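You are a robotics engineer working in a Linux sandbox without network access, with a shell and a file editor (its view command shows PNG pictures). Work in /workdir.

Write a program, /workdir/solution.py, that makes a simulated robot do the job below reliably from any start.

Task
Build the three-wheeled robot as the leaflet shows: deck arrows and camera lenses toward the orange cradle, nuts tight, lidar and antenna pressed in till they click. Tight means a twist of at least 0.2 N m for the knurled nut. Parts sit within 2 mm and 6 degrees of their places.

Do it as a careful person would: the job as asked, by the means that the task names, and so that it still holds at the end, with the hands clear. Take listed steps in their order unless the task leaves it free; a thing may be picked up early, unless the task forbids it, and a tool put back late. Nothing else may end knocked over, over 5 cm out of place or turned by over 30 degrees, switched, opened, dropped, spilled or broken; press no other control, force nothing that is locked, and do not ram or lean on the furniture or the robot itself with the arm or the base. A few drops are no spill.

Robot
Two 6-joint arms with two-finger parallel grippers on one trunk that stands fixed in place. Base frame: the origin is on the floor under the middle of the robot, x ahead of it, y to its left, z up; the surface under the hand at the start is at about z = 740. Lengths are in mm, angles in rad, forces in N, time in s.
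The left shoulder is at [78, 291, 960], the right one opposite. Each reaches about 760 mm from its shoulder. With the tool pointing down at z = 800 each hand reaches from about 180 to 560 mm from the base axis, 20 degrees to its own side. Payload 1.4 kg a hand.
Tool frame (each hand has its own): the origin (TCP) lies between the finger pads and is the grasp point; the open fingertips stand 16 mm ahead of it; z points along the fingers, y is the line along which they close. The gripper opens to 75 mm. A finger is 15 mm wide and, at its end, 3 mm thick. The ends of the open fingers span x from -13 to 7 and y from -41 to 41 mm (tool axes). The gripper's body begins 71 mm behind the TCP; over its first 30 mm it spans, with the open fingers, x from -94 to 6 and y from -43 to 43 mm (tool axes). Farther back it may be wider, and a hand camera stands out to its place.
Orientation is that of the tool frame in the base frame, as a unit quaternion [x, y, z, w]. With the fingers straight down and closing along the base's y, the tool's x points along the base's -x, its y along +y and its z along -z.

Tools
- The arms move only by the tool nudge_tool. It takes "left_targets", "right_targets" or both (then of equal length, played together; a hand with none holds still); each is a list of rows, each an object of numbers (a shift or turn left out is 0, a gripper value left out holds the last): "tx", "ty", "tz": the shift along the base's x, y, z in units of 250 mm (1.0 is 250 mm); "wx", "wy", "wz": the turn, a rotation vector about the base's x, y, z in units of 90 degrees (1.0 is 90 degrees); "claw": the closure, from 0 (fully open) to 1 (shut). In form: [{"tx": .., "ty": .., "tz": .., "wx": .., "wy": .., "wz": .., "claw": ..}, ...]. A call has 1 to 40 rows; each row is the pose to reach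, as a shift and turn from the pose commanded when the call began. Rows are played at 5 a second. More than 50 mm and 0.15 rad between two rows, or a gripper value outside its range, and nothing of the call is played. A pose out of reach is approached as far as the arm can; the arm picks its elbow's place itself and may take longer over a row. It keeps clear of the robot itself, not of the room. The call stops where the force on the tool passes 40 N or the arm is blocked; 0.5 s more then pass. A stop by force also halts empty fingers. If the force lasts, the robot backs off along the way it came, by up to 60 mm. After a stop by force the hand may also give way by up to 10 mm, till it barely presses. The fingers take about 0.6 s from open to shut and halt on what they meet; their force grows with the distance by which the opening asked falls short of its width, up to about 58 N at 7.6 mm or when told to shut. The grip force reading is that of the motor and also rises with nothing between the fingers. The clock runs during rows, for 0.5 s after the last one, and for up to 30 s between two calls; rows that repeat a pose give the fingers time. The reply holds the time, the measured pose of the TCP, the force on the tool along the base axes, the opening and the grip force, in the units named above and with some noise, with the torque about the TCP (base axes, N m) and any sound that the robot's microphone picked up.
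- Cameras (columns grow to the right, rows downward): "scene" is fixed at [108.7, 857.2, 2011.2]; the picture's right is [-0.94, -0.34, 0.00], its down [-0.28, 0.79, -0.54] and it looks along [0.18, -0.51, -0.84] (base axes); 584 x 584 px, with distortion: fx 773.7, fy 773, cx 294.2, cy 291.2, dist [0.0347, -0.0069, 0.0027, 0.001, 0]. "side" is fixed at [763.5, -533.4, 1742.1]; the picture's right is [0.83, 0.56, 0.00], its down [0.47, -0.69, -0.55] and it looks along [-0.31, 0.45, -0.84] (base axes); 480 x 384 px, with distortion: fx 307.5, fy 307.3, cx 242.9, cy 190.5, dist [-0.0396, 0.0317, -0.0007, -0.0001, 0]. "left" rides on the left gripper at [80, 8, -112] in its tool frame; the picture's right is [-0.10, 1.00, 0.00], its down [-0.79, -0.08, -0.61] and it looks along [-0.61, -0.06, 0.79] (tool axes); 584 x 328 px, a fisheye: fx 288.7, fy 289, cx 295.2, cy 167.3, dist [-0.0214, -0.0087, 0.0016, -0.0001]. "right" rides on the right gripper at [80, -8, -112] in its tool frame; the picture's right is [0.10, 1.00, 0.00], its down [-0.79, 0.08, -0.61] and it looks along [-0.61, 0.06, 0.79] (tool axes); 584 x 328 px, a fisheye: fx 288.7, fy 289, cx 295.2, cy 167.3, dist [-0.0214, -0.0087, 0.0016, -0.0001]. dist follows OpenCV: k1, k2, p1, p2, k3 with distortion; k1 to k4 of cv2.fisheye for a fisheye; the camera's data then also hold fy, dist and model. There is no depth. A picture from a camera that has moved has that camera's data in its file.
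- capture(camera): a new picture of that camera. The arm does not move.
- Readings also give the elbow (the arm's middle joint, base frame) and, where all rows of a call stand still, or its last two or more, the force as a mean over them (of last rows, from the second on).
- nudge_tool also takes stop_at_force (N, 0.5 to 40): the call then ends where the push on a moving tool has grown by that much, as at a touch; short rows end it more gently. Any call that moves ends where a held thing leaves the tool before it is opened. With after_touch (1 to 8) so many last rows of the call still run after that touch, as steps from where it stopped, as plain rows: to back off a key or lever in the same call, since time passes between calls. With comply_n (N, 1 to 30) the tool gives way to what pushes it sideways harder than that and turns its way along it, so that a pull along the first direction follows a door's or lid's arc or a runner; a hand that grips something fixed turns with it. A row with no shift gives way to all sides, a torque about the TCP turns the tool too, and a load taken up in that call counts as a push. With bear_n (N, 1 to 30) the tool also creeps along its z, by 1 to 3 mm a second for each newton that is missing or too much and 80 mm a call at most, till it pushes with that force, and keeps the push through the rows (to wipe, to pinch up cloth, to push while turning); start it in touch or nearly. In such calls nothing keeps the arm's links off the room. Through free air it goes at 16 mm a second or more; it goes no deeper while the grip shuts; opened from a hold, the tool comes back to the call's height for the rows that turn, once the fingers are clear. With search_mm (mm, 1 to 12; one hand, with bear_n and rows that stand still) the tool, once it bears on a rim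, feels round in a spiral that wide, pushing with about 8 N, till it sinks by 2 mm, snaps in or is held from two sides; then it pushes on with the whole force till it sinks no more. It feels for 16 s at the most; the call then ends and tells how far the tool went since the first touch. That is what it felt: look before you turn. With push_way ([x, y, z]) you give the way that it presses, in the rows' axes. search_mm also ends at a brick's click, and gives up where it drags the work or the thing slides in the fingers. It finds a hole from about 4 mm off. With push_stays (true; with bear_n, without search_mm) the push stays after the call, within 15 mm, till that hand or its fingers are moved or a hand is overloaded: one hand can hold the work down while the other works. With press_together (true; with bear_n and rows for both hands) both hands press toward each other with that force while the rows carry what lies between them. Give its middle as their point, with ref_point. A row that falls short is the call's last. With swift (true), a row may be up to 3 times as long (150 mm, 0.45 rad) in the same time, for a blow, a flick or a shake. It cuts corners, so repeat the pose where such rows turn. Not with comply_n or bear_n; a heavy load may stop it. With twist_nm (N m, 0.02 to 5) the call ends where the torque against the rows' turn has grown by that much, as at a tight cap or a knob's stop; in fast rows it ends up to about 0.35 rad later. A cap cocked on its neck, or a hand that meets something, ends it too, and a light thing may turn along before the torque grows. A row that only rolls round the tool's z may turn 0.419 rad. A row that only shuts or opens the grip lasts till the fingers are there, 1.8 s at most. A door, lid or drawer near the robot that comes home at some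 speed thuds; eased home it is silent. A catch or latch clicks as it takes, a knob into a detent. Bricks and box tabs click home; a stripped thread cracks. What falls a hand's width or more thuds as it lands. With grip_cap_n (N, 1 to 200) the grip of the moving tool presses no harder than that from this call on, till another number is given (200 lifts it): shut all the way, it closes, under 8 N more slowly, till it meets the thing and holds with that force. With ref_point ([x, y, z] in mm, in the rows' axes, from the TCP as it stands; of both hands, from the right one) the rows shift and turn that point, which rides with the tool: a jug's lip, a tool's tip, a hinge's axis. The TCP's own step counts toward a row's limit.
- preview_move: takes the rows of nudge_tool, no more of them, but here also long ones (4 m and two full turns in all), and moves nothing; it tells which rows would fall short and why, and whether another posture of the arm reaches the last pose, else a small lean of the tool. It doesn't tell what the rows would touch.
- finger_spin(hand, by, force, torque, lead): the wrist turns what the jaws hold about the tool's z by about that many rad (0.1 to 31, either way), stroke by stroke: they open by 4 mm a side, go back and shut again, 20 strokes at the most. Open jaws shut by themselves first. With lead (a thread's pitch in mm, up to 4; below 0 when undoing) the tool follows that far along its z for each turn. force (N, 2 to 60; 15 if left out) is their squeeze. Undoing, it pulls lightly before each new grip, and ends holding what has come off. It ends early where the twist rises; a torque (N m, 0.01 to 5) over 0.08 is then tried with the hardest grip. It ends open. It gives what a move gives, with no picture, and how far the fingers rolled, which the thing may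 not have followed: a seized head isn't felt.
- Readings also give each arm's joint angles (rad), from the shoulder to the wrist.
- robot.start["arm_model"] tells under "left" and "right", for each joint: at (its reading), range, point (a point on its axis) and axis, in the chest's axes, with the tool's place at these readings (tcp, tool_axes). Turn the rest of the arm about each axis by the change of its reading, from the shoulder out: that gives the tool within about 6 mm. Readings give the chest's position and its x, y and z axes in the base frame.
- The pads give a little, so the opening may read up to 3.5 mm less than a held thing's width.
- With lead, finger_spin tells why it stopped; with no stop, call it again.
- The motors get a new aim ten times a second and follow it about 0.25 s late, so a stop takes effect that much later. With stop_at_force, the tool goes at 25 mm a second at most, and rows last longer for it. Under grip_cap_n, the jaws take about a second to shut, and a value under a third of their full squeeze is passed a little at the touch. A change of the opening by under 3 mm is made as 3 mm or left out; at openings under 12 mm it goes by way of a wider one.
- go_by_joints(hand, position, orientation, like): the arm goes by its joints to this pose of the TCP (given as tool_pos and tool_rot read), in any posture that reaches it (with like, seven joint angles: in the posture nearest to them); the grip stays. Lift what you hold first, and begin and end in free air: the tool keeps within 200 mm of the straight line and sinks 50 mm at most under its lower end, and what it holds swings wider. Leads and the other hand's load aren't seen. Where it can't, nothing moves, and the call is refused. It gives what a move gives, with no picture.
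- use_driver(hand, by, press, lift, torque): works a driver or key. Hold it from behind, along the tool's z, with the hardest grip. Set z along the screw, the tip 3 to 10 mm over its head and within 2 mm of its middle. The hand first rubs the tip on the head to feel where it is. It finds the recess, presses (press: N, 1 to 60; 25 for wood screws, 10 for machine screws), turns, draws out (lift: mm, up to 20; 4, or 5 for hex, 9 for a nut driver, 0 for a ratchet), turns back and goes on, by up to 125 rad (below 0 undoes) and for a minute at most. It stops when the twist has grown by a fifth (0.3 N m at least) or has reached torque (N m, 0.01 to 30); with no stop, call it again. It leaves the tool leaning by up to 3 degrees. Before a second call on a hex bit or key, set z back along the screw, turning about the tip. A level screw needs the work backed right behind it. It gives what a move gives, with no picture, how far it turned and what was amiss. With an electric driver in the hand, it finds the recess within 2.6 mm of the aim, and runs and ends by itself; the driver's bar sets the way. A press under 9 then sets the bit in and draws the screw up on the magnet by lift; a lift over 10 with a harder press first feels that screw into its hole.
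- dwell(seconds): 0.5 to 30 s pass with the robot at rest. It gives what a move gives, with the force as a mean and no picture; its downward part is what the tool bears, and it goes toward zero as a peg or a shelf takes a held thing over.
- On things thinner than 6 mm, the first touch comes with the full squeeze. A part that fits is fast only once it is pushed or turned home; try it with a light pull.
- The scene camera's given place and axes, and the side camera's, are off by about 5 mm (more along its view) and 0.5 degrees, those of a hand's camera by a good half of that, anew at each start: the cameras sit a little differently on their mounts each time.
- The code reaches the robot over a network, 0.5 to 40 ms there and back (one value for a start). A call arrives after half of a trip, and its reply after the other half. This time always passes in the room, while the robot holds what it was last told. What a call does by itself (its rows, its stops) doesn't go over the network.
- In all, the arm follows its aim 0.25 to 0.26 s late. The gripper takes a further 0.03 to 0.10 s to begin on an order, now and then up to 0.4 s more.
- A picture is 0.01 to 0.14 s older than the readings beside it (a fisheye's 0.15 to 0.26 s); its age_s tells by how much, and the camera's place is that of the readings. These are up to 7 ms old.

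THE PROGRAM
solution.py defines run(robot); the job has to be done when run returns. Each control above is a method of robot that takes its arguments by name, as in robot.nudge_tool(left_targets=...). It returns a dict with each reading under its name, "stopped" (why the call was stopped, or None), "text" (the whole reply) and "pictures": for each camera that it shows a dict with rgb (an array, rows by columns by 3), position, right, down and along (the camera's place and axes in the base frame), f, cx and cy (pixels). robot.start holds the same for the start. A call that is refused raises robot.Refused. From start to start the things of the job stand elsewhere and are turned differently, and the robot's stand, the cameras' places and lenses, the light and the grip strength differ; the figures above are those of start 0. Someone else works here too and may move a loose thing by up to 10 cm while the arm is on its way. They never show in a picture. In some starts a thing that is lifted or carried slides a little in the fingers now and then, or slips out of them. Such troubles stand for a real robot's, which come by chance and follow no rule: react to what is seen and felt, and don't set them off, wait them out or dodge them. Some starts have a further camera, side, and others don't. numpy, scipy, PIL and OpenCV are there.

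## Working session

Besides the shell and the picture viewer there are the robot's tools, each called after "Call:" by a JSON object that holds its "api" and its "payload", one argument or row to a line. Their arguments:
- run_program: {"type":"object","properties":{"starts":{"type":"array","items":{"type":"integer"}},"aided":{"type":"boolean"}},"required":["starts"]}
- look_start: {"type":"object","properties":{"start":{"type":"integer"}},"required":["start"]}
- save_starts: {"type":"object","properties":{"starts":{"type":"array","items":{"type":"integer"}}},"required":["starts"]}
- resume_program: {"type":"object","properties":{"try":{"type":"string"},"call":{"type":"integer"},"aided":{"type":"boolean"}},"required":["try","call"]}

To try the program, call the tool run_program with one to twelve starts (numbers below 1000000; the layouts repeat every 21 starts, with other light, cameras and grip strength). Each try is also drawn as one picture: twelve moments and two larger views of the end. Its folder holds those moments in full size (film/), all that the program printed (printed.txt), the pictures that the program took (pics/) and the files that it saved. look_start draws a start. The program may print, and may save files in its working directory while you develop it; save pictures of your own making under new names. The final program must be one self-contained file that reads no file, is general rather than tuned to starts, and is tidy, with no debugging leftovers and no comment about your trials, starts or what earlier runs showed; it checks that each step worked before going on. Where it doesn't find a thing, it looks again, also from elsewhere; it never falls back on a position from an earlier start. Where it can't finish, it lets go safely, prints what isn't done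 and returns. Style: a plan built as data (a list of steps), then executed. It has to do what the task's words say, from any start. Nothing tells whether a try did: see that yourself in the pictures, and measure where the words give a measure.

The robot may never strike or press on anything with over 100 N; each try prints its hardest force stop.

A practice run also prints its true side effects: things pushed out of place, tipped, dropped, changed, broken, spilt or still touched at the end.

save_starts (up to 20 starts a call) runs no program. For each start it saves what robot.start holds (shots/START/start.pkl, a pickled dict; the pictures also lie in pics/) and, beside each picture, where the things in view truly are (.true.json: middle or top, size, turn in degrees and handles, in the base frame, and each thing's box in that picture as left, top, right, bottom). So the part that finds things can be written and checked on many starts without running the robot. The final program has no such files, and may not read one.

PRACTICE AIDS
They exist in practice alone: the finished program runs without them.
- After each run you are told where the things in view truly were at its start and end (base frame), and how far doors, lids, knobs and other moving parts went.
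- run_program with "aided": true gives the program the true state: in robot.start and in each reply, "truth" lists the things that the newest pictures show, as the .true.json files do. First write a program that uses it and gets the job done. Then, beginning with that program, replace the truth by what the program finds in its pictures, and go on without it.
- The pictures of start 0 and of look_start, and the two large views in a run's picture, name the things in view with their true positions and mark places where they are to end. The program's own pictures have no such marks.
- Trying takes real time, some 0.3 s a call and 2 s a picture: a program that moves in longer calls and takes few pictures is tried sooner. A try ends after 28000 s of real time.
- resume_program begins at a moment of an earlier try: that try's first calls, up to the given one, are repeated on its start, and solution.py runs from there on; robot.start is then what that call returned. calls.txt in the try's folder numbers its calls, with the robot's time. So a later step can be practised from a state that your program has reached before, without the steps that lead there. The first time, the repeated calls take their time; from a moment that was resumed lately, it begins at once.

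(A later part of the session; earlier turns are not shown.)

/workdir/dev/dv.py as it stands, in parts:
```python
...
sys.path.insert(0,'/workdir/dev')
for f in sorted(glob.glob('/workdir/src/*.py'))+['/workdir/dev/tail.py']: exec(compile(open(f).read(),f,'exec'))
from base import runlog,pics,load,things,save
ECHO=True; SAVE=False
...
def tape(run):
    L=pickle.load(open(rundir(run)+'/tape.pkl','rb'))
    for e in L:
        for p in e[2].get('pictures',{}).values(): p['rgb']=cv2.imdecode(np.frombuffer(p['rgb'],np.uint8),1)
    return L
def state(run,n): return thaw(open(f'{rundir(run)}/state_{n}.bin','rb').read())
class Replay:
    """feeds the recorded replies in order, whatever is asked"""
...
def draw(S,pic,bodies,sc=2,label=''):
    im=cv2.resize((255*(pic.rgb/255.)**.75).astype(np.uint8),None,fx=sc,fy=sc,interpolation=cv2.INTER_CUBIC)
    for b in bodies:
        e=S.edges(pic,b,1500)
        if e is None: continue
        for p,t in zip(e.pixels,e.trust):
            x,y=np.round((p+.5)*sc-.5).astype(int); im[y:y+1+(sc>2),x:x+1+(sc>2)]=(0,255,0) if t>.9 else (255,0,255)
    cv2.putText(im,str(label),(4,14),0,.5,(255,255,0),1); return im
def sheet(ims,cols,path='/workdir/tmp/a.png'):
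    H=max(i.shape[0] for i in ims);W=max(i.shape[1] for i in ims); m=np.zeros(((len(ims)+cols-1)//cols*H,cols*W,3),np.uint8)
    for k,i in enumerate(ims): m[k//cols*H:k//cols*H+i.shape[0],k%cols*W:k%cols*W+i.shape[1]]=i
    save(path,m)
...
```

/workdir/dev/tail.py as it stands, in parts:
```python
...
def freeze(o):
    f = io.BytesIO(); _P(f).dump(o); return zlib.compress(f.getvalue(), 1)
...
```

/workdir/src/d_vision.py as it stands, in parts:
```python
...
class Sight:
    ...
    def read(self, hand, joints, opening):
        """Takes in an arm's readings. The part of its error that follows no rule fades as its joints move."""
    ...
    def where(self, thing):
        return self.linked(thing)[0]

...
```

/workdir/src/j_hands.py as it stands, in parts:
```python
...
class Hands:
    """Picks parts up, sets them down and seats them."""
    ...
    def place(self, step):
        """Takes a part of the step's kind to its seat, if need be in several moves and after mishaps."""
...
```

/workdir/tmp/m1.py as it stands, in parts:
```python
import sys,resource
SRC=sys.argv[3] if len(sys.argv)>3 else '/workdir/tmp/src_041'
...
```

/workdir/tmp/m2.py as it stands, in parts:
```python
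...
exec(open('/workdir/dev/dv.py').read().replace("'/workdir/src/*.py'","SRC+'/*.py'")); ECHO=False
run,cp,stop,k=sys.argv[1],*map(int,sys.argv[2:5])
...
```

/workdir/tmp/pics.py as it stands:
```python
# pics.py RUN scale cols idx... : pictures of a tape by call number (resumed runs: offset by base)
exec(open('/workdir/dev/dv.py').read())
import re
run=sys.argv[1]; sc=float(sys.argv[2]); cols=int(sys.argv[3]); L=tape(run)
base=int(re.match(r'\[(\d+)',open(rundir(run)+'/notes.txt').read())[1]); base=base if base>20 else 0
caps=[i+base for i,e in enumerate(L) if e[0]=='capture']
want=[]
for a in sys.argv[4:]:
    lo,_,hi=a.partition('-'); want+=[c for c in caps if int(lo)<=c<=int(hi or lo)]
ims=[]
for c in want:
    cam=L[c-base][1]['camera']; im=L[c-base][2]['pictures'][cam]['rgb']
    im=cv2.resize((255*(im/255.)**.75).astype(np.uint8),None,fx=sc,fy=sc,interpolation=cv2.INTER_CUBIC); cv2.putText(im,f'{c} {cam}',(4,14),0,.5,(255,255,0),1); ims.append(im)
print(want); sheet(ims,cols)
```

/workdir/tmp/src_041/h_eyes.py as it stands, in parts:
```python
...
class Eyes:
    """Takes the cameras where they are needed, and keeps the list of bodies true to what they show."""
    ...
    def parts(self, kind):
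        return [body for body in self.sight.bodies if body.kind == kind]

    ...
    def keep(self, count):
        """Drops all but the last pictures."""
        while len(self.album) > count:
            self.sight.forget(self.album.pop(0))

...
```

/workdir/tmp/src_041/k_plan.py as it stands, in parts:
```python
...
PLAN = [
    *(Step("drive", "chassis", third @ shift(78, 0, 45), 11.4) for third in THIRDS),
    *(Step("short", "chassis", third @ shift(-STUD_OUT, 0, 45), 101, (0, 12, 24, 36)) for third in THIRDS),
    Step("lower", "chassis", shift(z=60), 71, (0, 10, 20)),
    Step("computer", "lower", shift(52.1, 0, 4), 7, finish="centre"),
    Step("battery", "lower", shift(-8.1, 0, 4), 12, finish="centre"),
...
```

```bash
cd /workdir && W=200 ./n 041_start229 "  swing\|  rub\|  see\|checkpoint\|hover\|approach\|down (\|down \[" | sed -n '/STEP 7/,/STEP 8/p'; grep -n "TROUBLE" runs/041_start229/notes.txt | head -8 | cut -c1-170;  W=200 ./n 041_start218 "  swing\|  rub\|  see\|checkpoint\|hover\|approach\|down (\|down \[" | sed -n '/STEP 17/,/STEP 18/p'
```

```text
[424 878s] === STEP 7 computer
[424 878s] plan computer direct 4.51 best 4.51 pick 1.17 seat 2.23
[424 878s] move left 33.00 True [366.31 73.5 804.62] [ 13.24 72.08 43.7 37.8 -10.3 -18.82] [-31.15 23.27 113.78 27.31 25.71 54.34]
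[427 883s] relocate (computer) ([640.11 459.95 739.74])
[433 891s] plan computer direct 4.88 best 4.88 pick 0.89 seat 2.11
[433 891s] move left 33.00 True [366.64 73.53 804.71] [ 13.91 72.74 41.7 38.81 -9.4 -17.64] [-31. 23.12 113.93 27.1 25.9 54.46]
[443 900s] pick miss [ 6.29 2.44 6.97 -0.56 0.06 0.15] above 18.55 opening 49.00
[448 903s] gripped 0.00 33.00 34.70
[448 903s] TROUBLE the fingers do not hold the computer as meant 
[452 908s] plan computer direct 6.09 best 6.09 pick 1.94 seat 2.11
[452 908s] move left 33.00 True [366.74 73.53 804.69] [ 13.97 72.65 41.77 38.82 -9.47 -17.69] [-31.01 23.12 113.93 27.1 25.9 54.46]
[463 918s] pick miss [ 1.34 3.32 2.27 -0.37 -0.1 0.05] above 18.54 opening 49.00
[466 920s] gripped 24.80 33.00 49.70
[466 920s] TROUBLE the fingers do not hold the computer as meant 
[469 932s] plan computer direct 8.15 best 7.59 pick 2.50 seat 2.11
[469 932s] move left 33.00 False [442.05 419.29 740. ] [ 11.49 57.68 85.56 -11.73 -17.36 -14.58] [ 33.07 39.07 118.13 8.95 50.43 71.06]
[472 937s] relocate (computer) ([641.06 466.59 743.57])
[478 946s] plan computer direct 5.99 best 5.99 pick 2.18 seat 2.11
[478 946s] move left 33.00 True [364.67 73.73 804.67] [ 13.07 70.03 47.84 34.75 -10.03 -18.34] [-31.11 22.91 114.21 27.32 26.09 55.17]
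[489 956s] pick miss [ 4.12 3.64 3.88 -0.7 0.06 0.34] above 18.35 opening 49.00
[493 958s] gripped 24.80 33.00 50.30
[493 958s] TROUBLE the fingers do not hold the computer as meant 
[496 962s] plan computer direct 7.14 best 7.14 pick 3.30 seat 2.11
[496 962s] move left 33.00 True [365.56 74.32 804.66] [ 13.16 70.42 46.88 35.49 -10.07 -18.24] [-30.95 23.01 114.06 27.44 26.13 55.33]
[499 965s] relocate (computer) ([639.3 458.43 741.1 ])
[505 973s] plan computer direct 4.59 best 4.59 pick 1.94 seat 2.09
[505 973s] move left 33.00 True [369.04 75.09 804.76] [ 11.49 65.38 54.14 40.2 -8.8 -21.1 ] [-33.69 25.76 108.21 33.83 19.22 53.67]
[508 977s] relocate (computer) ([605.3 428.07 744.05])
[514 985s] plan computer direct 5.63 best 5.63 pick 2.74 seat 2.07
[514 985s] move left 33.00 True [367.91 74.54 804.77] [ 10.82 65.91 53.98 40.4 -9.09 -21.29] [-33.85 25.62 108.43 33.68 19.2 53.41]
[525 994s] pick miss [ 0.74 3.19 2.66 -0.69 -0.45 0.2 ] above 17.74 opening 49.00
[530 997s] gripped 32.60 33.00 50.20
[549 1034s] missed [12.51 1.18 5.66 1.81 3.33 0.45]
[562 1059s] missed [4.23 0.26 6.39 2.22 4.1 0.04]
[578 1095s] centre [-0.51 0.15 -1.45 3.26 1.13 0.1 ]
[580 1115s] press 5 [365.63 76.75 835.46] F (-3.00 2.20 2.90) (-0.04 -0.07 0.01) lag [ 0.05 1.34 2.02 0.85 -1.19 0.04] 0
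[581 1118s] press 11 [365.16 76.56 834.91] F (1.00 -0.60 11.00) (-0.03 -0.07 -0.06) lag [ 0.14 2.51 3.63 1.27 -1.73 0.06] 0
[584 1125s] pressed [-0.28 -1.32 0.48 -1.06 0.52 0.26]
[589 1134s] verify 0.68 [-0.64 0.15 -0.06 0.17 0.08 -0.45] 0.67 [-0.72 0.17 -0.08 0.22 0.35 -0.5 ]
[589 1135s] === STEP 8 battery
458:[127 328s] TROUBLE the right arm was stopped: stopped in row 9 (right hand): the held thing left the tool; the commanded pose is now the measured one 
995:[448 903s] TROUBLE the fingers do not hold the computer as meant 
1002:[466 920s] TROUBLE the fingers do not hold the computer as meant 
1022:[493 958s] TROUBLE the fingers do not hold the computer as meant 
1288:[603 1150s] TROUBLE the left arm was stopped: stopped in row 9 (left hand): the held thing left the tool; the commanded pose is now the measured one 
1679:[856 1733s] TROUBLE the left arm does not reach that far 
1681:[857 1735s] TROUBLE the left arm does not reach that far 
1683:[857 1735s] TROUBLE the left arm does not reach that far 
[1042 2970s] === STEP 17 lidar
[1042 2970s] plan lidar direct 0.74 best 0.74 pick 0.35 seat 0.52
[1042 2970s] move right 46.20 True [470.7 32.3 864.91] [-46.11 22.64 134.41 18.26 -36. -83.06] [40.89 34.51 85.05 24.41 6.44 9.87]
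[1049 2977s] pick miss [-0.05 0.83 0.9 -0.31 -0.24 0.44] above 34.52 opening 62.20
[1051 2978s] gripped 49.10 46.20 54.50
[1051 2978s] TROUBLE the fingers do not hold the lidar as meant 
[1054 2982s] plan lidar direct 1.39 best 1.39 pick 0.99 seat 0.52
[1054 2982s] move right 46.20 True [470.65 32.25 864.88] [-45.63 23.3 133.67 18.94 -36.51 -83.56] [42.9 37.4 79.82 29.78 16.29 24.04]
[1061 2988s] pick miss [ 0.49 0.96 0.67 -0.45 -0.16 0.33] above 34.75 opening 62.20
[1063 2990s] gripped 49.10 46.20 54.20
[1063 2990s] TROUBLE the fingers do not hold the lidar as meant 
[1066 2993s] plan lidar direct 2.72 best 2.72 pick 2.29 seat 0.52
[1066 2993s] move right 46.20 True [470.84 31.88 864.86] [-43.48 15.31 148.32 -8.15 -28.65 -47.02] [40.78 34.69 84.15 25.12 6.28 9.7 ]
[1073 2999s] pick miss [ 1.12 -0.08 0.08 -0.02 0.02 0.28] above 31.96 opening 62.20
[1075 3001s] gripped 48.60 46.20 54.10
[1102 3078s] press 5 [465.42 32.19 922.41] F (-0.90 -0.20 9.70) (0.03 -0.03 -0.02) lag [-0.04 3.2 1.96 4.18 -0.89 0.05] 0
[1103 3082s] press 11 [463.77 30.75 920.23] F (0.10 1.20 14.50) (-0.04 -0.01 0.01) lag [ 0.01 5.27 3.44 7.86 -1.2 0.09] 0
[1104 3086s] TEXT (heard: snap)
[1104 3086s] press 17 [459.93 29.03 915.68] F (-0.50 -0.10 20.80) (-0.03 -0.03 0.01) lag [-0.05 7.32 4.62 11.47 -1.48 0.13] 1
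[1108 3097s] verify 0.61 [-0.26 -0.23 -1.2 -0.16 0.85 0. ] 0.60 [ 0.08 0.07 -1.67 -0.17 0.92 0. ]
[1108 3097s] === STEP 18 stereo
```

```bash
cd /workdir && cat > tmp/n7.py <<'E'
import sys
SRC='/workdir/tmp/src_041'
exec(open('/workdir/dev/dv.py').read().replace("'/workdir/src/*.py'","SRC+'/*.py'")); ECHO=False
run,cp,stop,k=sys.argv[1],*map(int,sys.argv[2:5])
L=tape(run); R=Replay(L,cp,stop); eyes=state(run,cp); eyes.rig.robot=R; H=Hands(eyes); S=eyes.sight
o=Eyes.relocate
def rel(self,b):
    o(self,b)
    sheet([draw(S,p,[b for b in S.bodies if b.kind in('long','upper','racks')],2) for p in self.album[-2:]],1)
    self.rig.robot=None; self.rig.troubles=None; self.keep(0); open('/workdir/tmp/st225.bin','wb').write(freeze(self)); raise Replay.End
Eyes.relocate=rel
try: H.place(PLAN[k])
except (Replay.End,Trouble): pass
for b in eyes.parts('long'): print(S.where(b).round(2))
E
python tmp/n7.py 041_225 560 585 9
```

```text
Trying again: the right arm was stopped: stopped in row 7 (right hand): the held thing left the tool; the commanded pose is now the measured one.Traceback (most recent call last):
  File "/workdir/tmp/src_041/j_hands.py", line 560, in place
    self.recover(step)
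    ~~~~~~~~~~~~^^^^^^
  File "/workdir/tmp/src_041/j_hands.py", line 545, in recover
    self.eyes.relocate([body])
    ~~~~~~~~~~~~~~~~~~^^^^^^^^
  File "/workdir/tmp/n7.py", line 10, in rel
    self.rig.robot=None; self.rig.troubles=None; self.keep(0); open('/workdir/tmp/st225.bin','wb').write(freeze(self)); raise Replay.End
                                                                                                                        ^^^^^^^^^^^^^^^^
Replay.End

During handling of the above exception, another exception occurred:

Traceback (most recent call last):
  File "/workdir/tmp/n7.py", line 12, in <module>
    try: H.place(PLAN[k])
         ~~~~~~~^^^^^^^^^
  File "/workdir/tmp/src_041/j_hands.py", line 564, in place
    except self.rig.troubles as trouble:
    ^^^^^^^^^^^^^^^^^^^^^^^^^^^^^^^^^^^^
TypeError: catching classes that do not inherit from BaseException is not allowed
```

View /workdir/tmp/a.png

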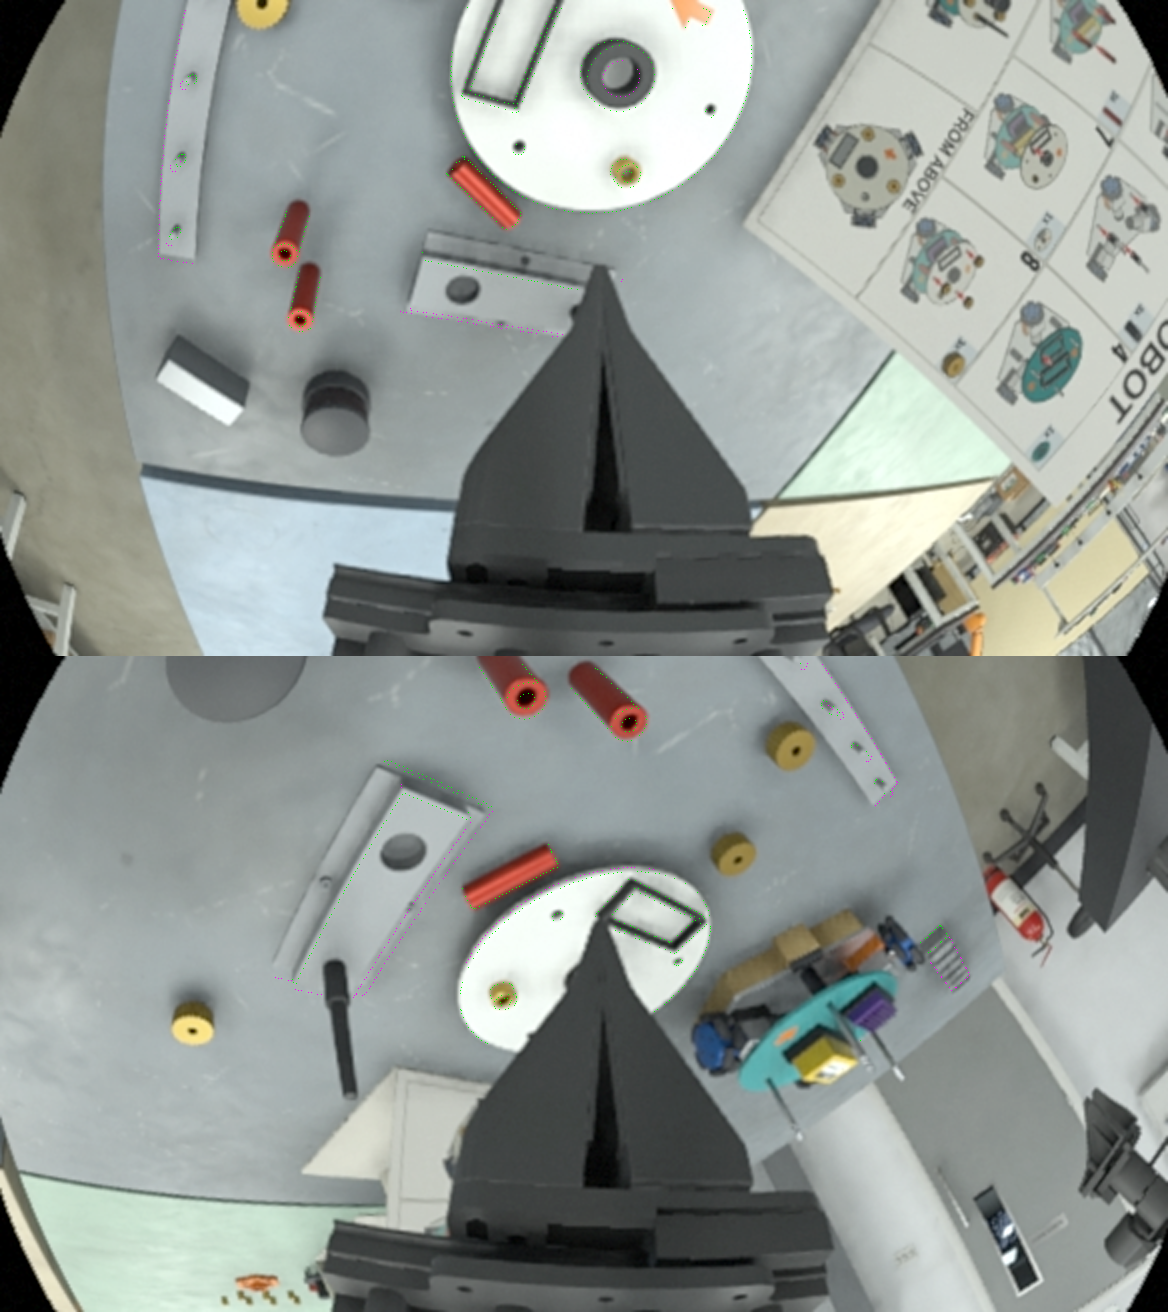

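```bash
cd /workdir && W=190 ./n 041_start220 "  swing\|  rub\|  see\|checkpoint\|hover\|doubt" | head -150
```

```text
/workdir/runs/041_start220
[60 213s] === STEP 0 drive
[60 215s] plan drive direct inf best 3.89 pick 0.30 seat 1.01
[60 215s] move left 35.10 False [385.92 554.96 761.81] [ 6.8 41.88 99.15 20.68 1.79 8.36] [ 34.62 46.16 90.34 42.58 -18.59 -85.13]
[68 234s] pick miss [ 1.49 0.3 -0.48 -0.14 -0.02 0.03] above 37.00 opening 51.10
[70 236s] gripped 35.50 35.10 50.10
[78 257s] set down [-0.77 -1.26 -1.06 -0.34 0.08 -0.07]
[83 263s] plan drive direct 1.03 best 1.03 pick 0.24 seat 1.01
[83 263s] move left 35.10 True [454.6 80.43 785. ] [ 20.43 37.08 103.26 32.06 1.9 20.45] [-26.74 53.79 68. 51.61 -2.75 -26.46]
[90 272s] pick miss [ 0.85 0.41 0.31 0.12 -0.01 -0.06] above 30.20 opening 51.10
[92 273s] gripped 35.50 35.10 49.40
[104 299s] approach [-2.08 -1.62 6.96 2.88 3.63 0.12] lean [ 2.96 3.81 -0. ]
[113 315s] missed [-0.33 -0.43 -6.23 3.77 4.86 0.22]
[122 332s] approach [-4.67 -0.24 4.4 3.27 3.93 0.12] lean [ 2.96 3.81 -0. ]
[128 344s] down [ 0.72 2.04 -12.15 -0.01 0.07 0.37] -0.75 to 0.00 stride 11.01 lag [ 0.09 -2.43 1.41 -1.44 0.82 0.84]
[134 350s] verify 0.69 [ 0.25 -0.42 0.67 -0.69 0.11 -0.24] 0.69 [ 0.21 -0.46 0.8 -0.84 0.12 -0.22]
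[134 351s] === STEP 1 drive
[134 352s] plan drive direct 16.82 best 9.26 pick 0.30 seat 4.73
[134 352s] move left 35.10 False [411.82 -9.31 761.81] [20.96 53.95 78.34 28.48 17.04 41.37] [-38.2 45.17 95.13 15. 10.11 19.43]
[141 360s] pick miss [ 0.49 -0.15 -0.01 0.01 -0.1 -0.02] above 37.00 opening 51.10
[143 362s] gripped 35.80 35.10 49.70
[152 383s] set down [-0.64 1.67 -0.5 0.31 0.37 0.19]
[157 389s] relocate (drive) ([414.4 -8.89 762.29])
[234 495s] plan drive direct 4.96 best 4.96 pick 0.92 seat 4.73
[234 495s] move right 51.20 True [571.54 13.32 784.99] [48.5 43.22 94.43 35.95 40.99 87.76] [ 22.06 62.15 61.61 31.18 -11.23 83.36]
[237 502s] relocate (drive) ([406.87 -17.61 758.15])
[313 619s] plan drive direct 15.76 best 9.39 pick 0.35 seat 4.73
[313 619s] move left 35.10 False [405.74 -8. 761.81] [ 31.4 56.49 73.32 59.42 -25.9 -87.25] [-38.64 44.87 96.6 13.85 9.7 19.11]
[322 632s] pick miss [-1.46 -0.62 -1.63 0.27 -0.29 -0.13] above 37.00 opening 51.10
[324 634s] gripped 35.50 35.10 50.30
[332 657s] set down [-25.03 22.64 -45.48 5.38 6.05 0.35]
[337 665s] relocate (drive) ([430.39 -32.78 808.6 ])
[344 679s] plan drive direct inf best 10.16 pick 2.35 seat 4.73
[344 679s] move right 35.10 False [ 459.55 -453.47 761.81] [ 40.14 45.53 89.76 33.25 0.82 -67.8 ] [-16.27 45.38 88.8 45.98 -3.33 -76.26]
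[347 685s] relocate (nut) ([437.22 -73.17 739. ])
[353 694s] plan drive direct inf best 10.24 pick 2.44 seat 4.74
[353 694s] move right 35.10 False [ 459.88 -457.43 761.81] [ 40.12 45.32 90.03 33.03 0.65 -67.98] [-16.77 45.67 88.22 46.3 -3.34 -76.76]
[360 705s] pick miss [ 0.32 0.77 1.99 -0.33 -0.1 0.09] above 34.04 opening 42.10
[362 707s] gripped 35.50 35.10 50.20
[370 721s] set down [-0.35 -0.28 1.07 -0.13 0.15 0.13]
[375 725s] relocate (drive) ([ 460.67 -457.42 761.55])
[381 734s] plan drive direct 5.68 best 5.68 pick 0.29 seat 4.74
[381 734s] move right 51.20 True [571.54 13.21 784.99] [ 34.85 27.53 122.69 7.54 -8.47 -61.4 ] [ 23.78 60.52 62.88 33.62 -32.95 -95.9 ]
[384 740s] relocate (drive) ([400.33 -61.06 763.09])
[390 750s] plan drive direct 5.52 best 5.52 pick 0.46 seat 4.73
[390 750s] move right 51.20 True [571.5 13.07 784.97] [ 33.12 30.08 117.42 14.97 -12.75 -62.61] [ 23.77 60.46 63.08 33.45 -32.96 -95.88]
[399 761s] pick miss [ 0.5 0.55 0.38 -0.11 -0.03 -0.05] above 37.00 opening 64.20
[401 763s] gripped 52.80 51.20 49.60
[413 785s] approach [-2.66 -2.95 4.62 -5.31 0.51 0.08] lean [-4.78 0.68 0. ]
[418 793s] missed [-6.11 0.66 -4.99 -6.52 1.8 0.4 ]
[427 810s] approach [-1.98 -2.65 7.2 -4.85 0.47 0.01] lean [-4.77 0.69 0. ]
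[434 822s] down [-0.59 0.56 -6.19 0.39 0.58 0.17] 5.21 to 0.00 stride 8.88 lag [-0.2 -2.28 1.44 -4.08 -0.98 0.69]
[441 835s] down [-1.39 1.93 -9.06 0.38 0.7 0.29] 2.34 to 0.00 stride 6.85 lag [ 0.45 2.31 1.62 -2.42 2.03 0.75]
[447 841s] verify 0.43 [-2.01 -0.94 -1.37 -1.85 -0.57 1.58] 0.54 [-2.48 -1.03 -3.97 4.65 -5.26 1.31]
[451 848s] verify 0.46 [-2.26 -0.82 -1.54 -1.91 -0.04 1.41] 0.54 [-3.38 -1.49 -2.5 -0.82 0.05 -0.44]
[454 853s] verify 0.47 [-2.31 -0.5 -1.91 -1.13 -0.97 1.34] 0.53 [-3.42 -1.19 -2.83 -6.09 9.69 -0.25]
[454 853s] TROUBLE the drive unit does not sit right 
[455 856s] plan drive direct 7.23 best 7.23 pick 3.66 seat 4.69
[455 856s] move right 51.20 True [569.66 12.22 784.97] [ 21.48 55.23 81.15 7.12 -13.21 84.34] [ 22.1 60.85 63.89 30.11 -11.06 83.92]
[464 865s] pick miss [ 1.47 -0.43 0.46 0.3 0.19 0.18] above 34.98 opening 62.20
[466 867s] gripped 53.00 51.20 50.50
[478 890s] approach [-2.25 -2.02 5.83 -5.05 0.39 -0.06] lean [-4.77 0.73 0. ]
[489 911s] down [ 4.41 -1.15 -6.84 0.38 -1.09 0.02] 4.56 to 0.00 stride 9.68 lag [-0.3 -2.29 0.6 -1.86 -1.77 1.05]
[491 915s] down [ 3.77 -0.29 -9.25 0.82 -0.59 -0.3 ] 2.15 to 0.00 stride 6.87 lag [-0.23 2.28 0.81 1.56 -0.27 0.13]
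[497 922s] verify 0.49 [-1.06 -0.38 -0.88 -2.14 -0.5 -0.82] 0.47 [-1.08 -0.34 -1.05 -2.31 -0.22 -0.74]
[497 923s] === STEP 2 drive
[497 924s] plan drive direct inf best 11.70 pick 3.44 seat 3.14
[497 924s] move right 51.20 False [394.79 -5.53 761.81] [-40.46 65.35 63.96 77.28 -22.19 91.04] [ 24.43 37.15 124.89 -9.08 -23.61 93.87]
[505 934s] pick miss [-0.04 -0.11 -0.08 0.22 -0.22 0.36] above 37.00 opening 67.20
[507 935s] gripped 53.30 51.20 50.00
[515 949s] set down [-1.98 -3.42 -3.93 -1.49 0.81 -0.57]
[520 953s] plan drive direct 3.54 best 3.54 pick 0.23 seat 3.14
[520 953s] move left 51.20 True [572.84 147.71 785.16] [-32.91 45.4 100.19 4.54 34.51 28.6 ] [-17.19 61.28 58.72 43.82 -26.72 -74.77]
[524 959s] relocate (drive) ([395.73 -0.06 762.61])
[566 1013s] plan drive direct 5.39 best 5.39 pick 0.62 seat 3.15
[566 1013s] move left 51.20 True [572.66 147.67 785.18] [-26.87 41.71 111.39 -4.58 53.91 52.88] [ -3.39 59.49 66.67 32.96 19.08 -64.28]
[569 1020s] relocate (drive) ([390.87 -1.36 756.61])
[576 1033s] plan drive direct 4.19 best 4.19 pick 0.35 seat 3.15
[576 1033s] move left 51.20 True [572.63 147.57 785.18] [-29.52 44.96 102.74 0.09 42.22 20.95] [-11.45 56.14 69.29 32.84 -8.12 -71.42]
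[580 1040s] relocate (drive) ([389.73 0.2 763.64])
[586 1050s] plan drive direct 3.48 best 3.48 pick 0.25 seat 3.15
[586 1050s] move left 51.20 True [572.69 147.55 785.17] [-35.4 43.58 101.45 6.06 30.76 36.17] [-17.24 61.25 58.52 44.03 -26.78 -74.93]
[594 1060s] pick miss [-0.41 -0.44 -1.02 -0.01 -0.13 -0.04] above 37.00 opening 67.20
[596 1062s] gripped 53.30 51.20 49.50
[608 1093s] approach [-2.88 3.19 4.65 5.15 0.45 0.1 ] lean [ 4.79 0.57 -0. ]
[618 1113s] down [ 0.08 2.55 -5.58 0.7 -0.04 -0.01] 5.82 to 0.00 stride 13.27 lag [ 0.38 -2. 1.25 -3.25 1.29 -1.19]
[625 1127s] down [-0.76 2.48 -6.36 0.87 -0.04 -0.01] 5.04 to 0.00 stride 8 lag [ 0.43 2.56 1.28 -2.07 1.49 -1.02]
[629 1138s] down [-0.37 1.06 -4.97 0.9 -0.26 -0.56] 6.43 to 0.00 stride 8 lag [-0.26 -0.34 1.3 -0.67 -0.47 -1.3 ]
[636 1152s] down [-0.58 2.14 -6.9 1.35 -0.41 -0.27] 4.50 to 0.00 stride 8 lag [ 0.68 4.16 1.61 0.45 2.22 -0.92]
[640 1162s] down [-0.16 0.66 -6.74 1.28 -0.39 -0.3 ] 4.66 to 0.00 stride 8 lag [-0.05 4.75 2.2 1.3 0.25 -0.6 ]
[652 1182s] verify 0.42 [ 0.83 -0.59 -2.07 0.14 0.72 3.36] 0.33 [-0.65 -1.94 -2.49 3.3 1.22 2.92]
[656 1188s] verify 0.45 [ 1. 0.17 -2.59 1.36 1.71 2.54] 0.38 [ 1.75 -0.76 -5.11 0.58 -0.85 4.01]
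[659 1193s] verify 0.45 [ 0.97 0.19 -2.59 1.62 1.9 2.6 ] 0.27 [ -0.93 1.13 -1.87 -13.5 0.13 -11.02]
[659 1193s] relocate (drive) ([574.75 145.33 787.03])
[665 1203s] TROUBLE the drive unit does not sit right 
[666 1206s] plan drive direct 4.43 best 4.43 pick 2.13 seat 3.13
[666 1206s] move left 51.20 True [573.78 146.53 785.14] [-17.26 50.31 83.46 17.32 -25.52 -73.82] [-17.57 61.02 59.22 43.66 -26.58 -74.86]
[669 1210s] relocate (drive) ([570.2 147.18 789.11])
[675 1222s] plan drive direct 4.24 best 4.24 pick 2.81 seat 3.13
[675 1222s] move left 51.20 True [573.78 146.98 785.16] [-16.26 60.09 60.7 41.6 -22.78 -71.23] [-17.38 61.21 59.22 43.43 -26.6 -74.69]
[682 1233s] pick miss [-0.42 0.32 -1.16 -0.04 -0. -0.2 ] above 37.00 opening 67.20
[684 1235s] gripped 52.60 51.20 50.10
[685 1236s] down [-1.17 -0.86 -7.53 0.23 0.43 -0.94] 3.87 to 0.00 stride 7.42 lag [-0.36 1.75 -0.77 -1.23 -1.47 -1.87]
[692 1250s] down [-1.67 0.86 -8.38 0.33 0.48 -0.66] 3.02 to 0.00 stride 7.75 lag [ 0.32 2.48 1.41 -2.09 0.66 -1.6 ]
[695 1257s] down [-0.06 4.5 -6.27 0.78 -0.33 0.4 ] 5.13 to 0.00 stride 8 lag [ 0.18 -0.4 1.48 -1.11 1.79 -0.71]
[702 1271s] down [-1.11 3.62 -7.79 1.2 -0.21 0.33] 3.61 to 0.00 stride 8 lag [ 0.41 4.15 1.78 -0.49 2.04 -0.48]
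[705 1276s] down [-1.92 2.42 -5.88 0.8 0.18 0.13] 5.52 to 0.00 stride 8 lag [ 0.35 4.85 2.3 -0.21 1.34 -0.14]
[716 1295s] verify 0.37 [-0.62 -0.96 -0.74 -1.44 1.01 -0.5 ] 0.43 [-1.83 -1.3 -1.57 2.7 1.03 1.9 ]
[719 1299s] verify 0.25 [-1.33 -1.99 -1.27 0.7 -1.02 0.06] 0.25 [-4.35 -5.92 1.28 -4.07 3.04 2.21]
[722 1303s] verify 0.43 [ 0.5 0.23 -2.23 -0.45 0.42 0.13] 0.27 [ 1.39 -0.48 -3.56 0.95 9.6 -2.95]
[722 1303s] relocate (drive) ([571.69 147.09 788.73])
[728 1312s] TROUBLE the drive unit does not sit right 
[729 1315s] plan drive direct 5.43 best 5.43 pick 4.69 seat 3.06
[729 1315s] move left 51.20 True [573.14 146.61 785.17] [-17.59 60.46 58.98 44.74 -26.58 -73.09] [-16.85 52.64 77.81 24.92 -24.41 -75.22]
[740 1324s] pick miss [-0.05 0.2 -0.07 -0.07 -0.03 -0.16] above 37.00 opening 67.20
[742 1325s] gripped 52.80 51.20 49.80
[754 1350s] approach [-2.95 3.42 4.56 4.96 0.82 -0.15] lean [ 4.79 0.56 -0. ]
[760 1360s] missed [-4.67 1.7 -5.37 5.94 1.02 -0.26]
[769 1379s] approach [-1.61 2.82 5.34 4.68 0.55 -0.01] lean [ 4.79 0.53 -0. ]
[777 1393s] down [ 1.69 1.69 -5.98 0.71 -0.39 -0.09] 5.42 to 0.00 stride 8.62 lag [ 0.51 -1.93 1. -3.12 1.33 -1.37]
[784 1406s] down [ 0.64 1.63 -6.5 0.6 -0.32 -0.1 ] 4.90 to 0.00 stride 8 lag [ 0.45 2.52 1.06 -1.62 1.26 -1.09]
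[788 1415s] down [ 0.4 1.02 -6.43 0.48 -0.1 -0.26] 4.97 to 0.00 stride 8 lag [ 0.43 3.2 1.72 -0.84 1.03 -0.9 ]
[795 1427s] down [ 0.06 1.6 -6.6 0.7 -0.06 -0.24] 4.80 to 0.00 stride 8 lag [ 0.48 3.92 2.18 0.19 1.33 -0.74]
[799 1435s] down [ 0.31 1.3 -7.16 0.61 -0.03 -0.45] 4.24 to 0.00 stride 8 lag [ 0.44 4.64 2.66 1.33 1.19 -0.71]
[811 1452s] verify 0.44 [-3.38 -0.97 -2.27 2.49 0.57 1.9 ] 0.44 [-2.66 -0.29 -3.12 3.69 1.01 1.96]
[815 1459s] verify 0.46 [-1.93 0.47 -3.66 3.44 0.02 2.1 ] 0.42 [-3.87 2.24 -4.19 0.48 -5.6 -2.57]
[818 1463s] verify 0.47 [-1.81 0.78 -3.86 3.63 0.35 1.89] 0.33 [-2.14 0.64 -3.76 3.43 -0.15 1.79]
[818 1463s] relocate (drive) ([575.54 145.55 788.9 ])
[824 1473s] TROUBLE the drive unit does not sit right 
[825 1476s] plan drive direct 7.54 best 7.54 pick 6.50 seat 3.01
[825 1476s] move left 51.20 True [573.35 146.26 785.14] [-19.78 60.02 62.99 39.24 -34.17 -75.54] [-19.23 53.3 79.67 21.44 -32.64 -76.49]
[828 1479s] relocate (drive) ([576.59 144.28 788.53])
[834 1488s] plan drive direct 9.60 best 9.60 pick 5.40 seat 2.99
[834 1488s] move left 51.20 True [573.31 146.05 785.14] [-16.24 47.89 91.67 6.42 -22.43 -75.41] [-17.56 59.93 61.25 42.71 -26.54 -74.63]
[837 1493s] relocate (drive) ([575.9 145.57 787.47])
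[843 1502s] plan drive direct 5.24 best 5.24 pick 2.75 seat 2.98
[843 1502s] move left 51.20 True [573.38 146.32 785.15] [-10.01 55.07 72.78 28.06 -2.03 -66.93] [-11.55 55.72 71.07 31.62 -7.84 -71. ]
[850 1511s] pick miss [ 0.16 -1.42 -1.01 0.17 -0.09 0.11] above 37.00 opening 67.20
[852 1512s] gripped 53.80 51.20 50.30
[852 1512s] TROUBLE the fingers do not hold the drive unit as meant 
[855 1515s] plan drive direct 5.40 best 5.40 pick 4.12 seat 2.98
[855 1515s] move left 51.20 True [573.38 146.47 785.12] [-15.86 56.98 67.7 34.28 -21.1 -69.51] [-17.33 60.34 61.23 42.2 -26.52 -74.43]
[864 1523s] pick miss [-2.66 -3.87 -3.46 0.78 -0.25 -0.43] above 37.00 opening 67.20
[867 1525s] gripped 52.80 51.20 49.10
[868 1528s] down [ 1.05 -2.92 -5.95 -0.47 -0.28 -0.96] 5.45 to 0.00 stride 8.38 lag [-0.32 2.16 -1.48 -0.07 -1.9 -1.7 ]
[875 1540s] down [ 1.16 -0.67 -7.85 -0.07 -0.39 -0.27] 3.55 to 0.00 stride 8 lag [ 0.53 2.51 0.93 -0.93 -1.19 -1.01]
[878 1547s] down [ 2.41 -0.94 -8.44 -0.17 -0.66 -0.32] 2.96 to 0.00 stride 7.90 lag [-0.41 3.33 1.32 0. 0.88 -0.9 ]
[885 1560s] down [ 2.16 0.1 -8.99 -0.01 -0.61 -0.12] 2.41 to 0.00 stride 7.22 lag [ 0.51 3.99 1.85 0.46 1.17 -0.65]
[890 1565s] verify 0.35 [-1.65 -0.16 -1.31 -1.76 1.48 1.6 ] 0.47 [-1.87 -0.7 -2.97 2.61 0.9 0.73]
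[893 1569s] verify 0.37 [-1.05 0.61 -2.1 -1.06 1.03 1.49] 0.47 [-1.78 0.81 -3.74 5.82 6.37 -0.49]
```

View /workdir/runs/041_start220/film.png

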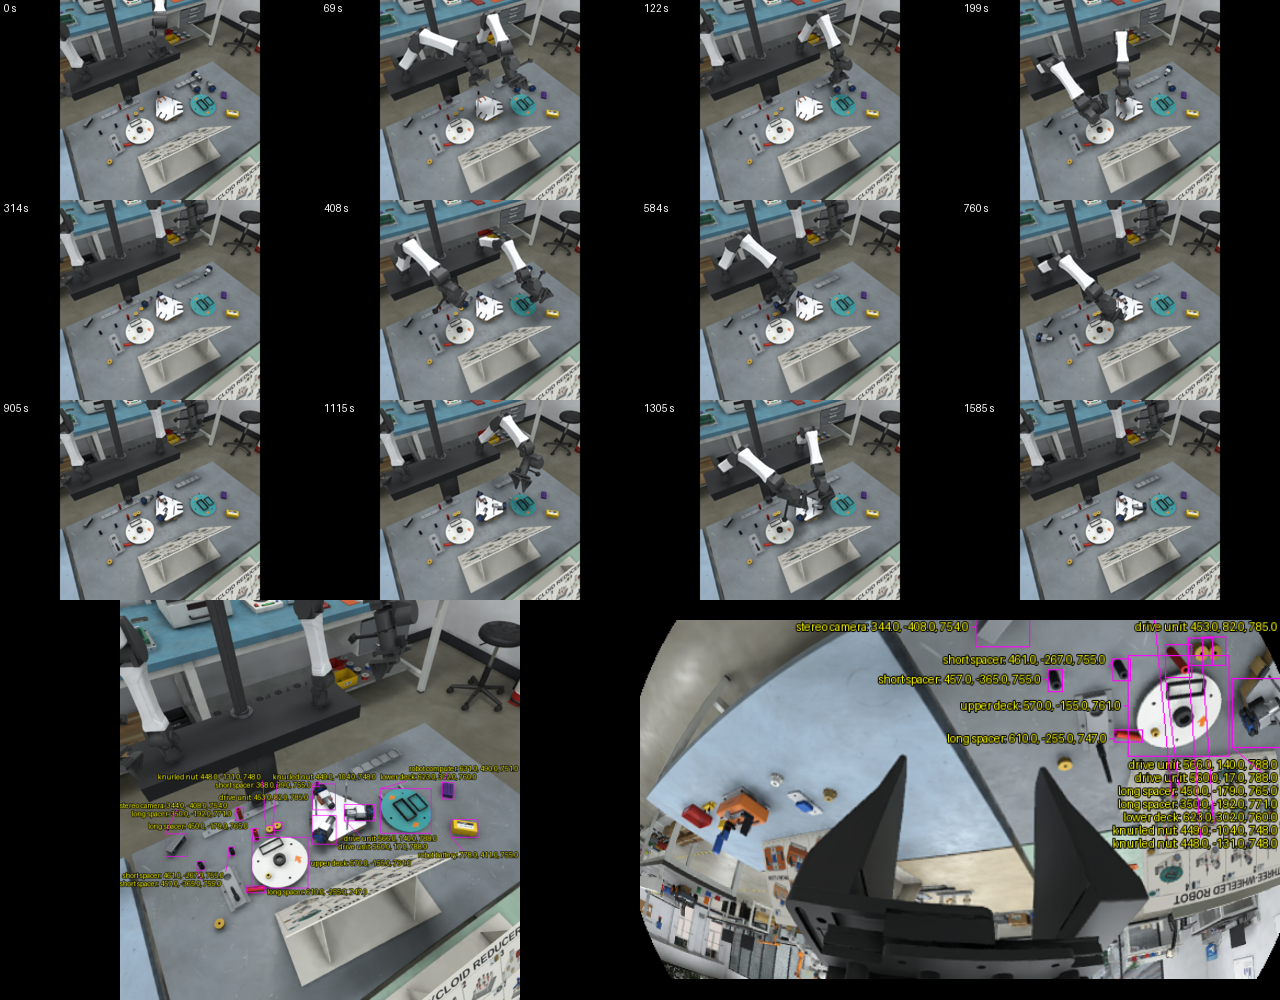

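```bash
cd /workdir && grep " fit \|candidate\|found" runs/041_start220/notes.txt | grep drive | awk -F'[][ ]' '$2>=150 && $2<=240' | sed 's/  */ /g' | cut -c1-150 | head -70; python tmp/pics.py 041_220 1 3 157-163 237 444-454 493-497
```

```text
[150 379s] fit left drive 0.89 120 (2.81 10221.63) moved [-0.04 0.28 -0.24 -0.13 -0.01 -0.06] sd [0.4 0.59 0.62 1.14 0.82 0.42]
[157 389s] fit left drive 0.37 204 (0.64 8875.53) moved [-4.72 -1.86 -0.41 4.58 -5.98 -3.56] sd [2.23 2.17 2.15 3.03 3.04 3.01]
[164 400s] fit left drive 0.33 190 (-0.16 9058.89) moved [ -0.82 -1.01 -0.53 -14.01 -7.41 1.17] sd [ 3.37 3.38 3.11 12. 12. 4. ]
[164 400s] fit right drive 0.48 177 (1.97 2995.53) moved [-4.64 0.27 0.91 -5.69 17.24 8.98] sd [ 3.4 3.41 3.14 12. 12. 4. ]
[164 400s] fit right drive 0.51 177 (2.07 2840.43) moved [-3.42 3.35 -4.32 0.78 1.03 -0.53] sd [0.85 0.94 1.24 1.32 2.45 0.73]
[164 400s] candidate drive [417.04 -15.17 765.81] 1867.78 0.15 0.31
[164 401s] fit left drive 0.42 160 (0.20 6708.99) moved [ 4.38 -4.15 -3.94 -34.19 -34.96 -0.74] sd [ 3.37 3.38 3.11 12. 12. 4. ]
[164 401s] fit right drive 0.20 133 (-1.56 2511.22) moved [ 0.81 -1.92 -0.97 0.37 0.09 0.02] sd [0.77 1.08 1. 0.49 1.01 1.17]
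[164 401s] fit right drive 0.28 131 (-0.23 2530.64) moved [-1.33 0.45 0.84 0.18 -0.15 0.3 ] sd [0.83 1.02 1. 0.49 1.01 1.17]
[164 401s] candidate drive [409.14 -10.25 764.05] 5820.91 0.47 0.13
[164 401s] candidate drive [801.81 24.16 766.92] 74.24 0.79 0.00
[164 401s] found drive None
[199 445s] fit left drive 0.34 159 (0.25 7437.80) moved [ 1.16 0.21 -0.36 -28.35 -29.87 -0.29] sd [ 3.37 3.37 3.11 12. 12. 4. ]
[199 445s] fit right drive 0.23 117 (-2.08 2530.55) moved [ 0.36 -0.21 -0.71 0.23 0.14 0.31] sd [0.62 0.9 0.93 0.63 0.86 0.88]
[199 445s] fit right drive 0.19 116 (-2.18 2420.30) moved [ 0.16 -0.26 -0.33 0.02 0.18 0.12] sd [0.62 0.93 0.94 0.63 0.86 0.88]
[199 445s] fit right drive 0.29 137 (-0.27 2564.36) moved [ 1.17 -2.58 -2.16 0.69 0.91 -0.48] sd [0.71 0.85 0.96 0.63 0.86 0.89]
[199 445s] candidate drive [408.65 -11.84 762.48] 17571.49 0.96 0.08
[199 445s] fit scene drive 0.05 50 (0.82 504.44) moved [ 1.49 -1.49 -0.57 2.35 6.59 -1.81] sd [ 3.37 3.44 3.19 12. 12. 4. ]
[199 445s] candidate drive [925.28 2.05 772.07] 449.49 0.87 0.00
[199 445s] fit scene drive 0.05 125 (0.25 878.87) moved [ 0.98 -0.67 -0.15 6.13 -0.46 -1.72] sd [ 3.38 3.45 3.19 12. 12. 4. ]
[199 445s] fit side drive 0.28 40 (0.28 152.92) moved [-2.81 -0.85 -1.5 24.33 3.19 0.37] sd [ 3.4 3.58 3.25 12. 12. 4. ]
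[199 445s] candidate drive [965.83 55.02 762.52] 355.80 0.30 0.00
[199 445s] fit scene drive 0.13 50 (0.66 528.77) moved [ 2.12 3.78 0.97 -8.47 -4.13 -3.99] sd [ 3.37 3.44 3.19 12. 12. 4. ]
[199 445s] candidate drive [923.78 10.91 775.02] 257.11 0.55 0.00
[199 447s] fit left drive 0.33 162 (0.53 6507.58) moved [ -3.24 -6.75 -3.75 -43.12 -9.26 9.3 ] sd [ 3.37 3.37 3.11 12. 12. 4. ]
[199 447s] fit right drive 0.29 106 (-1.30 2500.53) moved [ 0.68 -1.28 -1.11 0.53 0.22 0.22] sd [0.54 0.89 0.9 0.78 0.74 0.82]
[199 447s] fit right drive 0.19 114 (-1.66 2339.37) moved [ 0.23 -0.76 -0.39 0.29 0.09 -0.04] sd [0.54 0.91 0.91 0.78 0.74 0.82]
[199 447s] fit right drive 0.24 138 (-0.29 2653.44) moved [-0.78 0.61 0.52 0.49 0.19 -0.26] sd [0.64 0.83 0.93 0.78 0.74 0.82]
[199 447s] candidate drive [409.97 -11.62 762.44] 16772.77 0.91 0.08
[199 447s] fit scene drive 0.05 125 (0.26 890.27) moved [-0.44 1.02 0.32 0.47 8.28 0.45] sd [ 3.37 3.45 3.2 12. 12. 4. ]
[199 447s] fit side drive 0.33 37 (-0.92 190.29) moved [ 8.04 -1.04 6.98 13.02 0.32 -1.56] sd [ 3.4 3.58 3.25 12. 12. 4. ]
[199 447s] candidate drive [966.85 46.45 764.16] 447.04 0.42 0.15
[199 447s] fit scene drive 0.15 74 (0.91 556.36) moved [-0.84 -2.2 -0.44 -8.55 -3.27 -6.99] sd [ 3.37 3.44 3.19 12. 12. 4. ]
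[199 447s] candidate drive [927.6 -16.5 771.49] 442.11 0.82 0.00
[199 447s] fit scene drive 0.08 139 (1.13 946.57) moved [ -0.95 4.03 1.69 -8.84 -14.49 -1.86] sd [ 3.37 3.45 3.2 12. 12. 4. ]
[199 447s] fit side drive 0.31 30 (-1.82 174.92) moved [ 0.06 0.35 -0.24 5.38 1.28 0.18] sd [ 3.4 3.58 3.24 12. 12. 4. ]
[199 447s] candidate drive [967.03 28.57 778.53] 458.69 0.39 0.00
[199 448s] fit scene drive 0.03 137 (0.30 817.20) moved [-1.67 -2.49 -0.61 -0.66 1.57 0.24] sd [ 3.37 3.45 3.2 12. 12. 4. ]
[199 448s] fit side drive 0.24 12 (-1.96 26.72) moved [-2.1 -0.97 -0.8 -2.64 -5.09 1.36] sd [ 3.4 3.58 3.24 12. 12. 4. ]
[199 448s] candidate drive [970.3 -14.72 775.45] 236.01 0.35 0.00
[199 448s] found drive None
[234 494s] fit left drive 0.32 157 (0.08 7525.21) moved [ 2.41 -3.13 1.23 -35.44 -39.21 1.43] sd [ 3.37 3.37 3.11 12. 12. 4. ]
[234 494s] fit right drive 0.55 184 (2.05 3081.58) moved [ -1.01 -1. -3.91 4.77 -13.02 2.34] sd [ 3.37 3.4 3.14 12. 12. 4. ]
[234 494s] fit right drive 0.51 178 (2.33 2832.70) moved [-0.05 0.33 -0.52 0.29 -0.14 0.14] sd [0.61 0.93 1.26 1.26 2.41 0.57]
[234 494s] fit right drive 0.54 177 (2.63 2735.60) moved [ 1.12 -0.63 1.31 2.81 -5.91 1.19] sd [0.67 0.78 0.97 0.82 1.55 0.38]
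[234 494s] candidate drive [409.05 -10.32 762.98] 23678.85 0.93 0.38
[234 494s] fit scene drive 0.05 107 (0.88 805.55) moved [-2.43 1.17 0.64 -3.8 -4.72 0.67] sd [ 3.37 3.45 3.19 12. 12. 4. ]
[234 494s] fit scene drive 0.07 100 (0.73 774.10) moved [-2.17 0.64 0.46 1.66 0.19 1.34] sd [ 3.37 3.45 3.19 12. 12. 4. ]
[234 494s] fit side drive 0.41 19 (-1.07 64.95) moved [ 1.1 -1.52 2.46 9.18 -5.04 1.87] sd [ 3.39 3.57 3.24 12. 12. 4. ]
[234 494s] fit side drive 0.38 18 (-1.00 65.95) moved [ 0.46 -0.12 0.63 0.32 -1.45 0.81] sd [2.58 3.22 2.71 4.46 8.54 3.14]
[234 494s] candidate drive [963.53 26.41 776.38] 1001.88 0.65 0.19
[234 494s] fit scene drive 0.06 112 (1.05 915.86) moved [-3.44 0.4 0.45 3.63 2.15 1.89] sd [ 3.37 3.45 3.19 12. 12. 4. ]
[234 494s] fit scene drive 0.08 124 (0.99 917.23) moved [-3.47 3.82 1.68 1.2 0.53 1.22] sd [ 3.37 3.45 3.19 12. 12. 4. ]
[234 494s] fit side drive 0.28 32 (-1.55 178.86) moved [ 1.51 1.16 0.12 4.11 12.41 -0.05] sd [ 3.39 3.57 3.24 12. 12. 4. ]
[234 494s] fit side drive 0.40 24 (-1.36 183.49) moved [ 2.22 2.09 -0.14 -0.8 10.94 -1.73] sd [ 3.39 3.57 3.24 12. 12. 4. ]
[234 494s] candidate drive [966.17 33.05 778.84] 963.95 0.43 0.10
[234 494s] fit scene drive 0.05 66 (0.98 474.69) moved [ 0.25 -1.08 -0.35 3.37 6.43 -1.57] sd [ 3.37 3.44 3.18 12. 12. 4. ]
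[234 494s] fit scene drive 0.06 58 (0.79 452.55) moved [-0.54 0.52 0.11 10.82 8.64 -0.49] sd [ 3.37 3.44 3.18 12. 12. 4. ]
[234 494s] fit side drive 0.19 19 (-0.19 62.59) moved [-1.16 -2.05 0.84 3.68 -5.39 -0.53] sd [ 3.39 3.56 3.23 12. 12. 4. ]
[234 494s] fit side drive 0.20 18 (0.19 60.87) moved [-4.02 -2.89 -0.58 3.83 -8.9 -0.85] sd [ 3.39 3.56 3.23 12. 12. 4. ]
[234 494s] candidate drive [931.21 50.5 768.82] 844.20 0.78 0.00
[234 494s] fit left drive 0.33 134 (0.41 6629.15) moved [ -2.29 -5.6 -1.55 -46.35 -0.45 1.07] sd [ 3.36 3.37 3.11 12. 12. 4. ]
[234 494s] fit right drive 0.25 101 (-1.10 2486.46) moved [ 0.9 -1.65 -1.48 0.83 0.01 0.48] sd [0.57 0.88 0.87 0.93 0.84 1.09]
[234 494s] fit right drive 0.21 110 (-1.53 2331.39) moved [ 0.27 -1. -0.5 0.42 0.03 -0.05] sd [0.57 0.9 0.88 0.93 0.84 1.09]
[234 494s] fit right drive 0.29 140 (-0.30 2481.27) moved [-0.04 0.19 0.11 -0.17 0.38 -0.44] sd [0.7 0.89 0.89 0.92 0.85 1.09]
[234 494s] fit right drive 0.27 138 (-0.26 2680.45) moved [-0.55 0.24 0.32 0.26 0.25 -0.29] sd [0.67 0.82 0.91 0.92 0.84 1.09]
[234 494s] fit left drive 0.41 94 (0.76 1135.81) moved [ 0.55 -0.37 -1.12 0.27 -0.22 0.4 ] sd [0.69 0.87 0.94 0.92 0.84 1.09]
[234 495s] fit right drive 0.18 61 (1.06 1246.26) moved [-0.49 0.87 0.71 -0.19 0.24 -0.34] sd [0.5 0.78 0.9 0.77 0.75 0.97]
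[234 495s] fit right drive 0.25 41 (0.56 870.65) moved [ 1.2 -2.64 -2.17 0.36 -0.09 0.31] sd [1.81 1.53 1.13 0.8 0.8 0.98]
[234 495s] found drive [406.86 -17.57 758.19]
[157, 161, 237, 446, 447, 451, 454, 496, 497]
```

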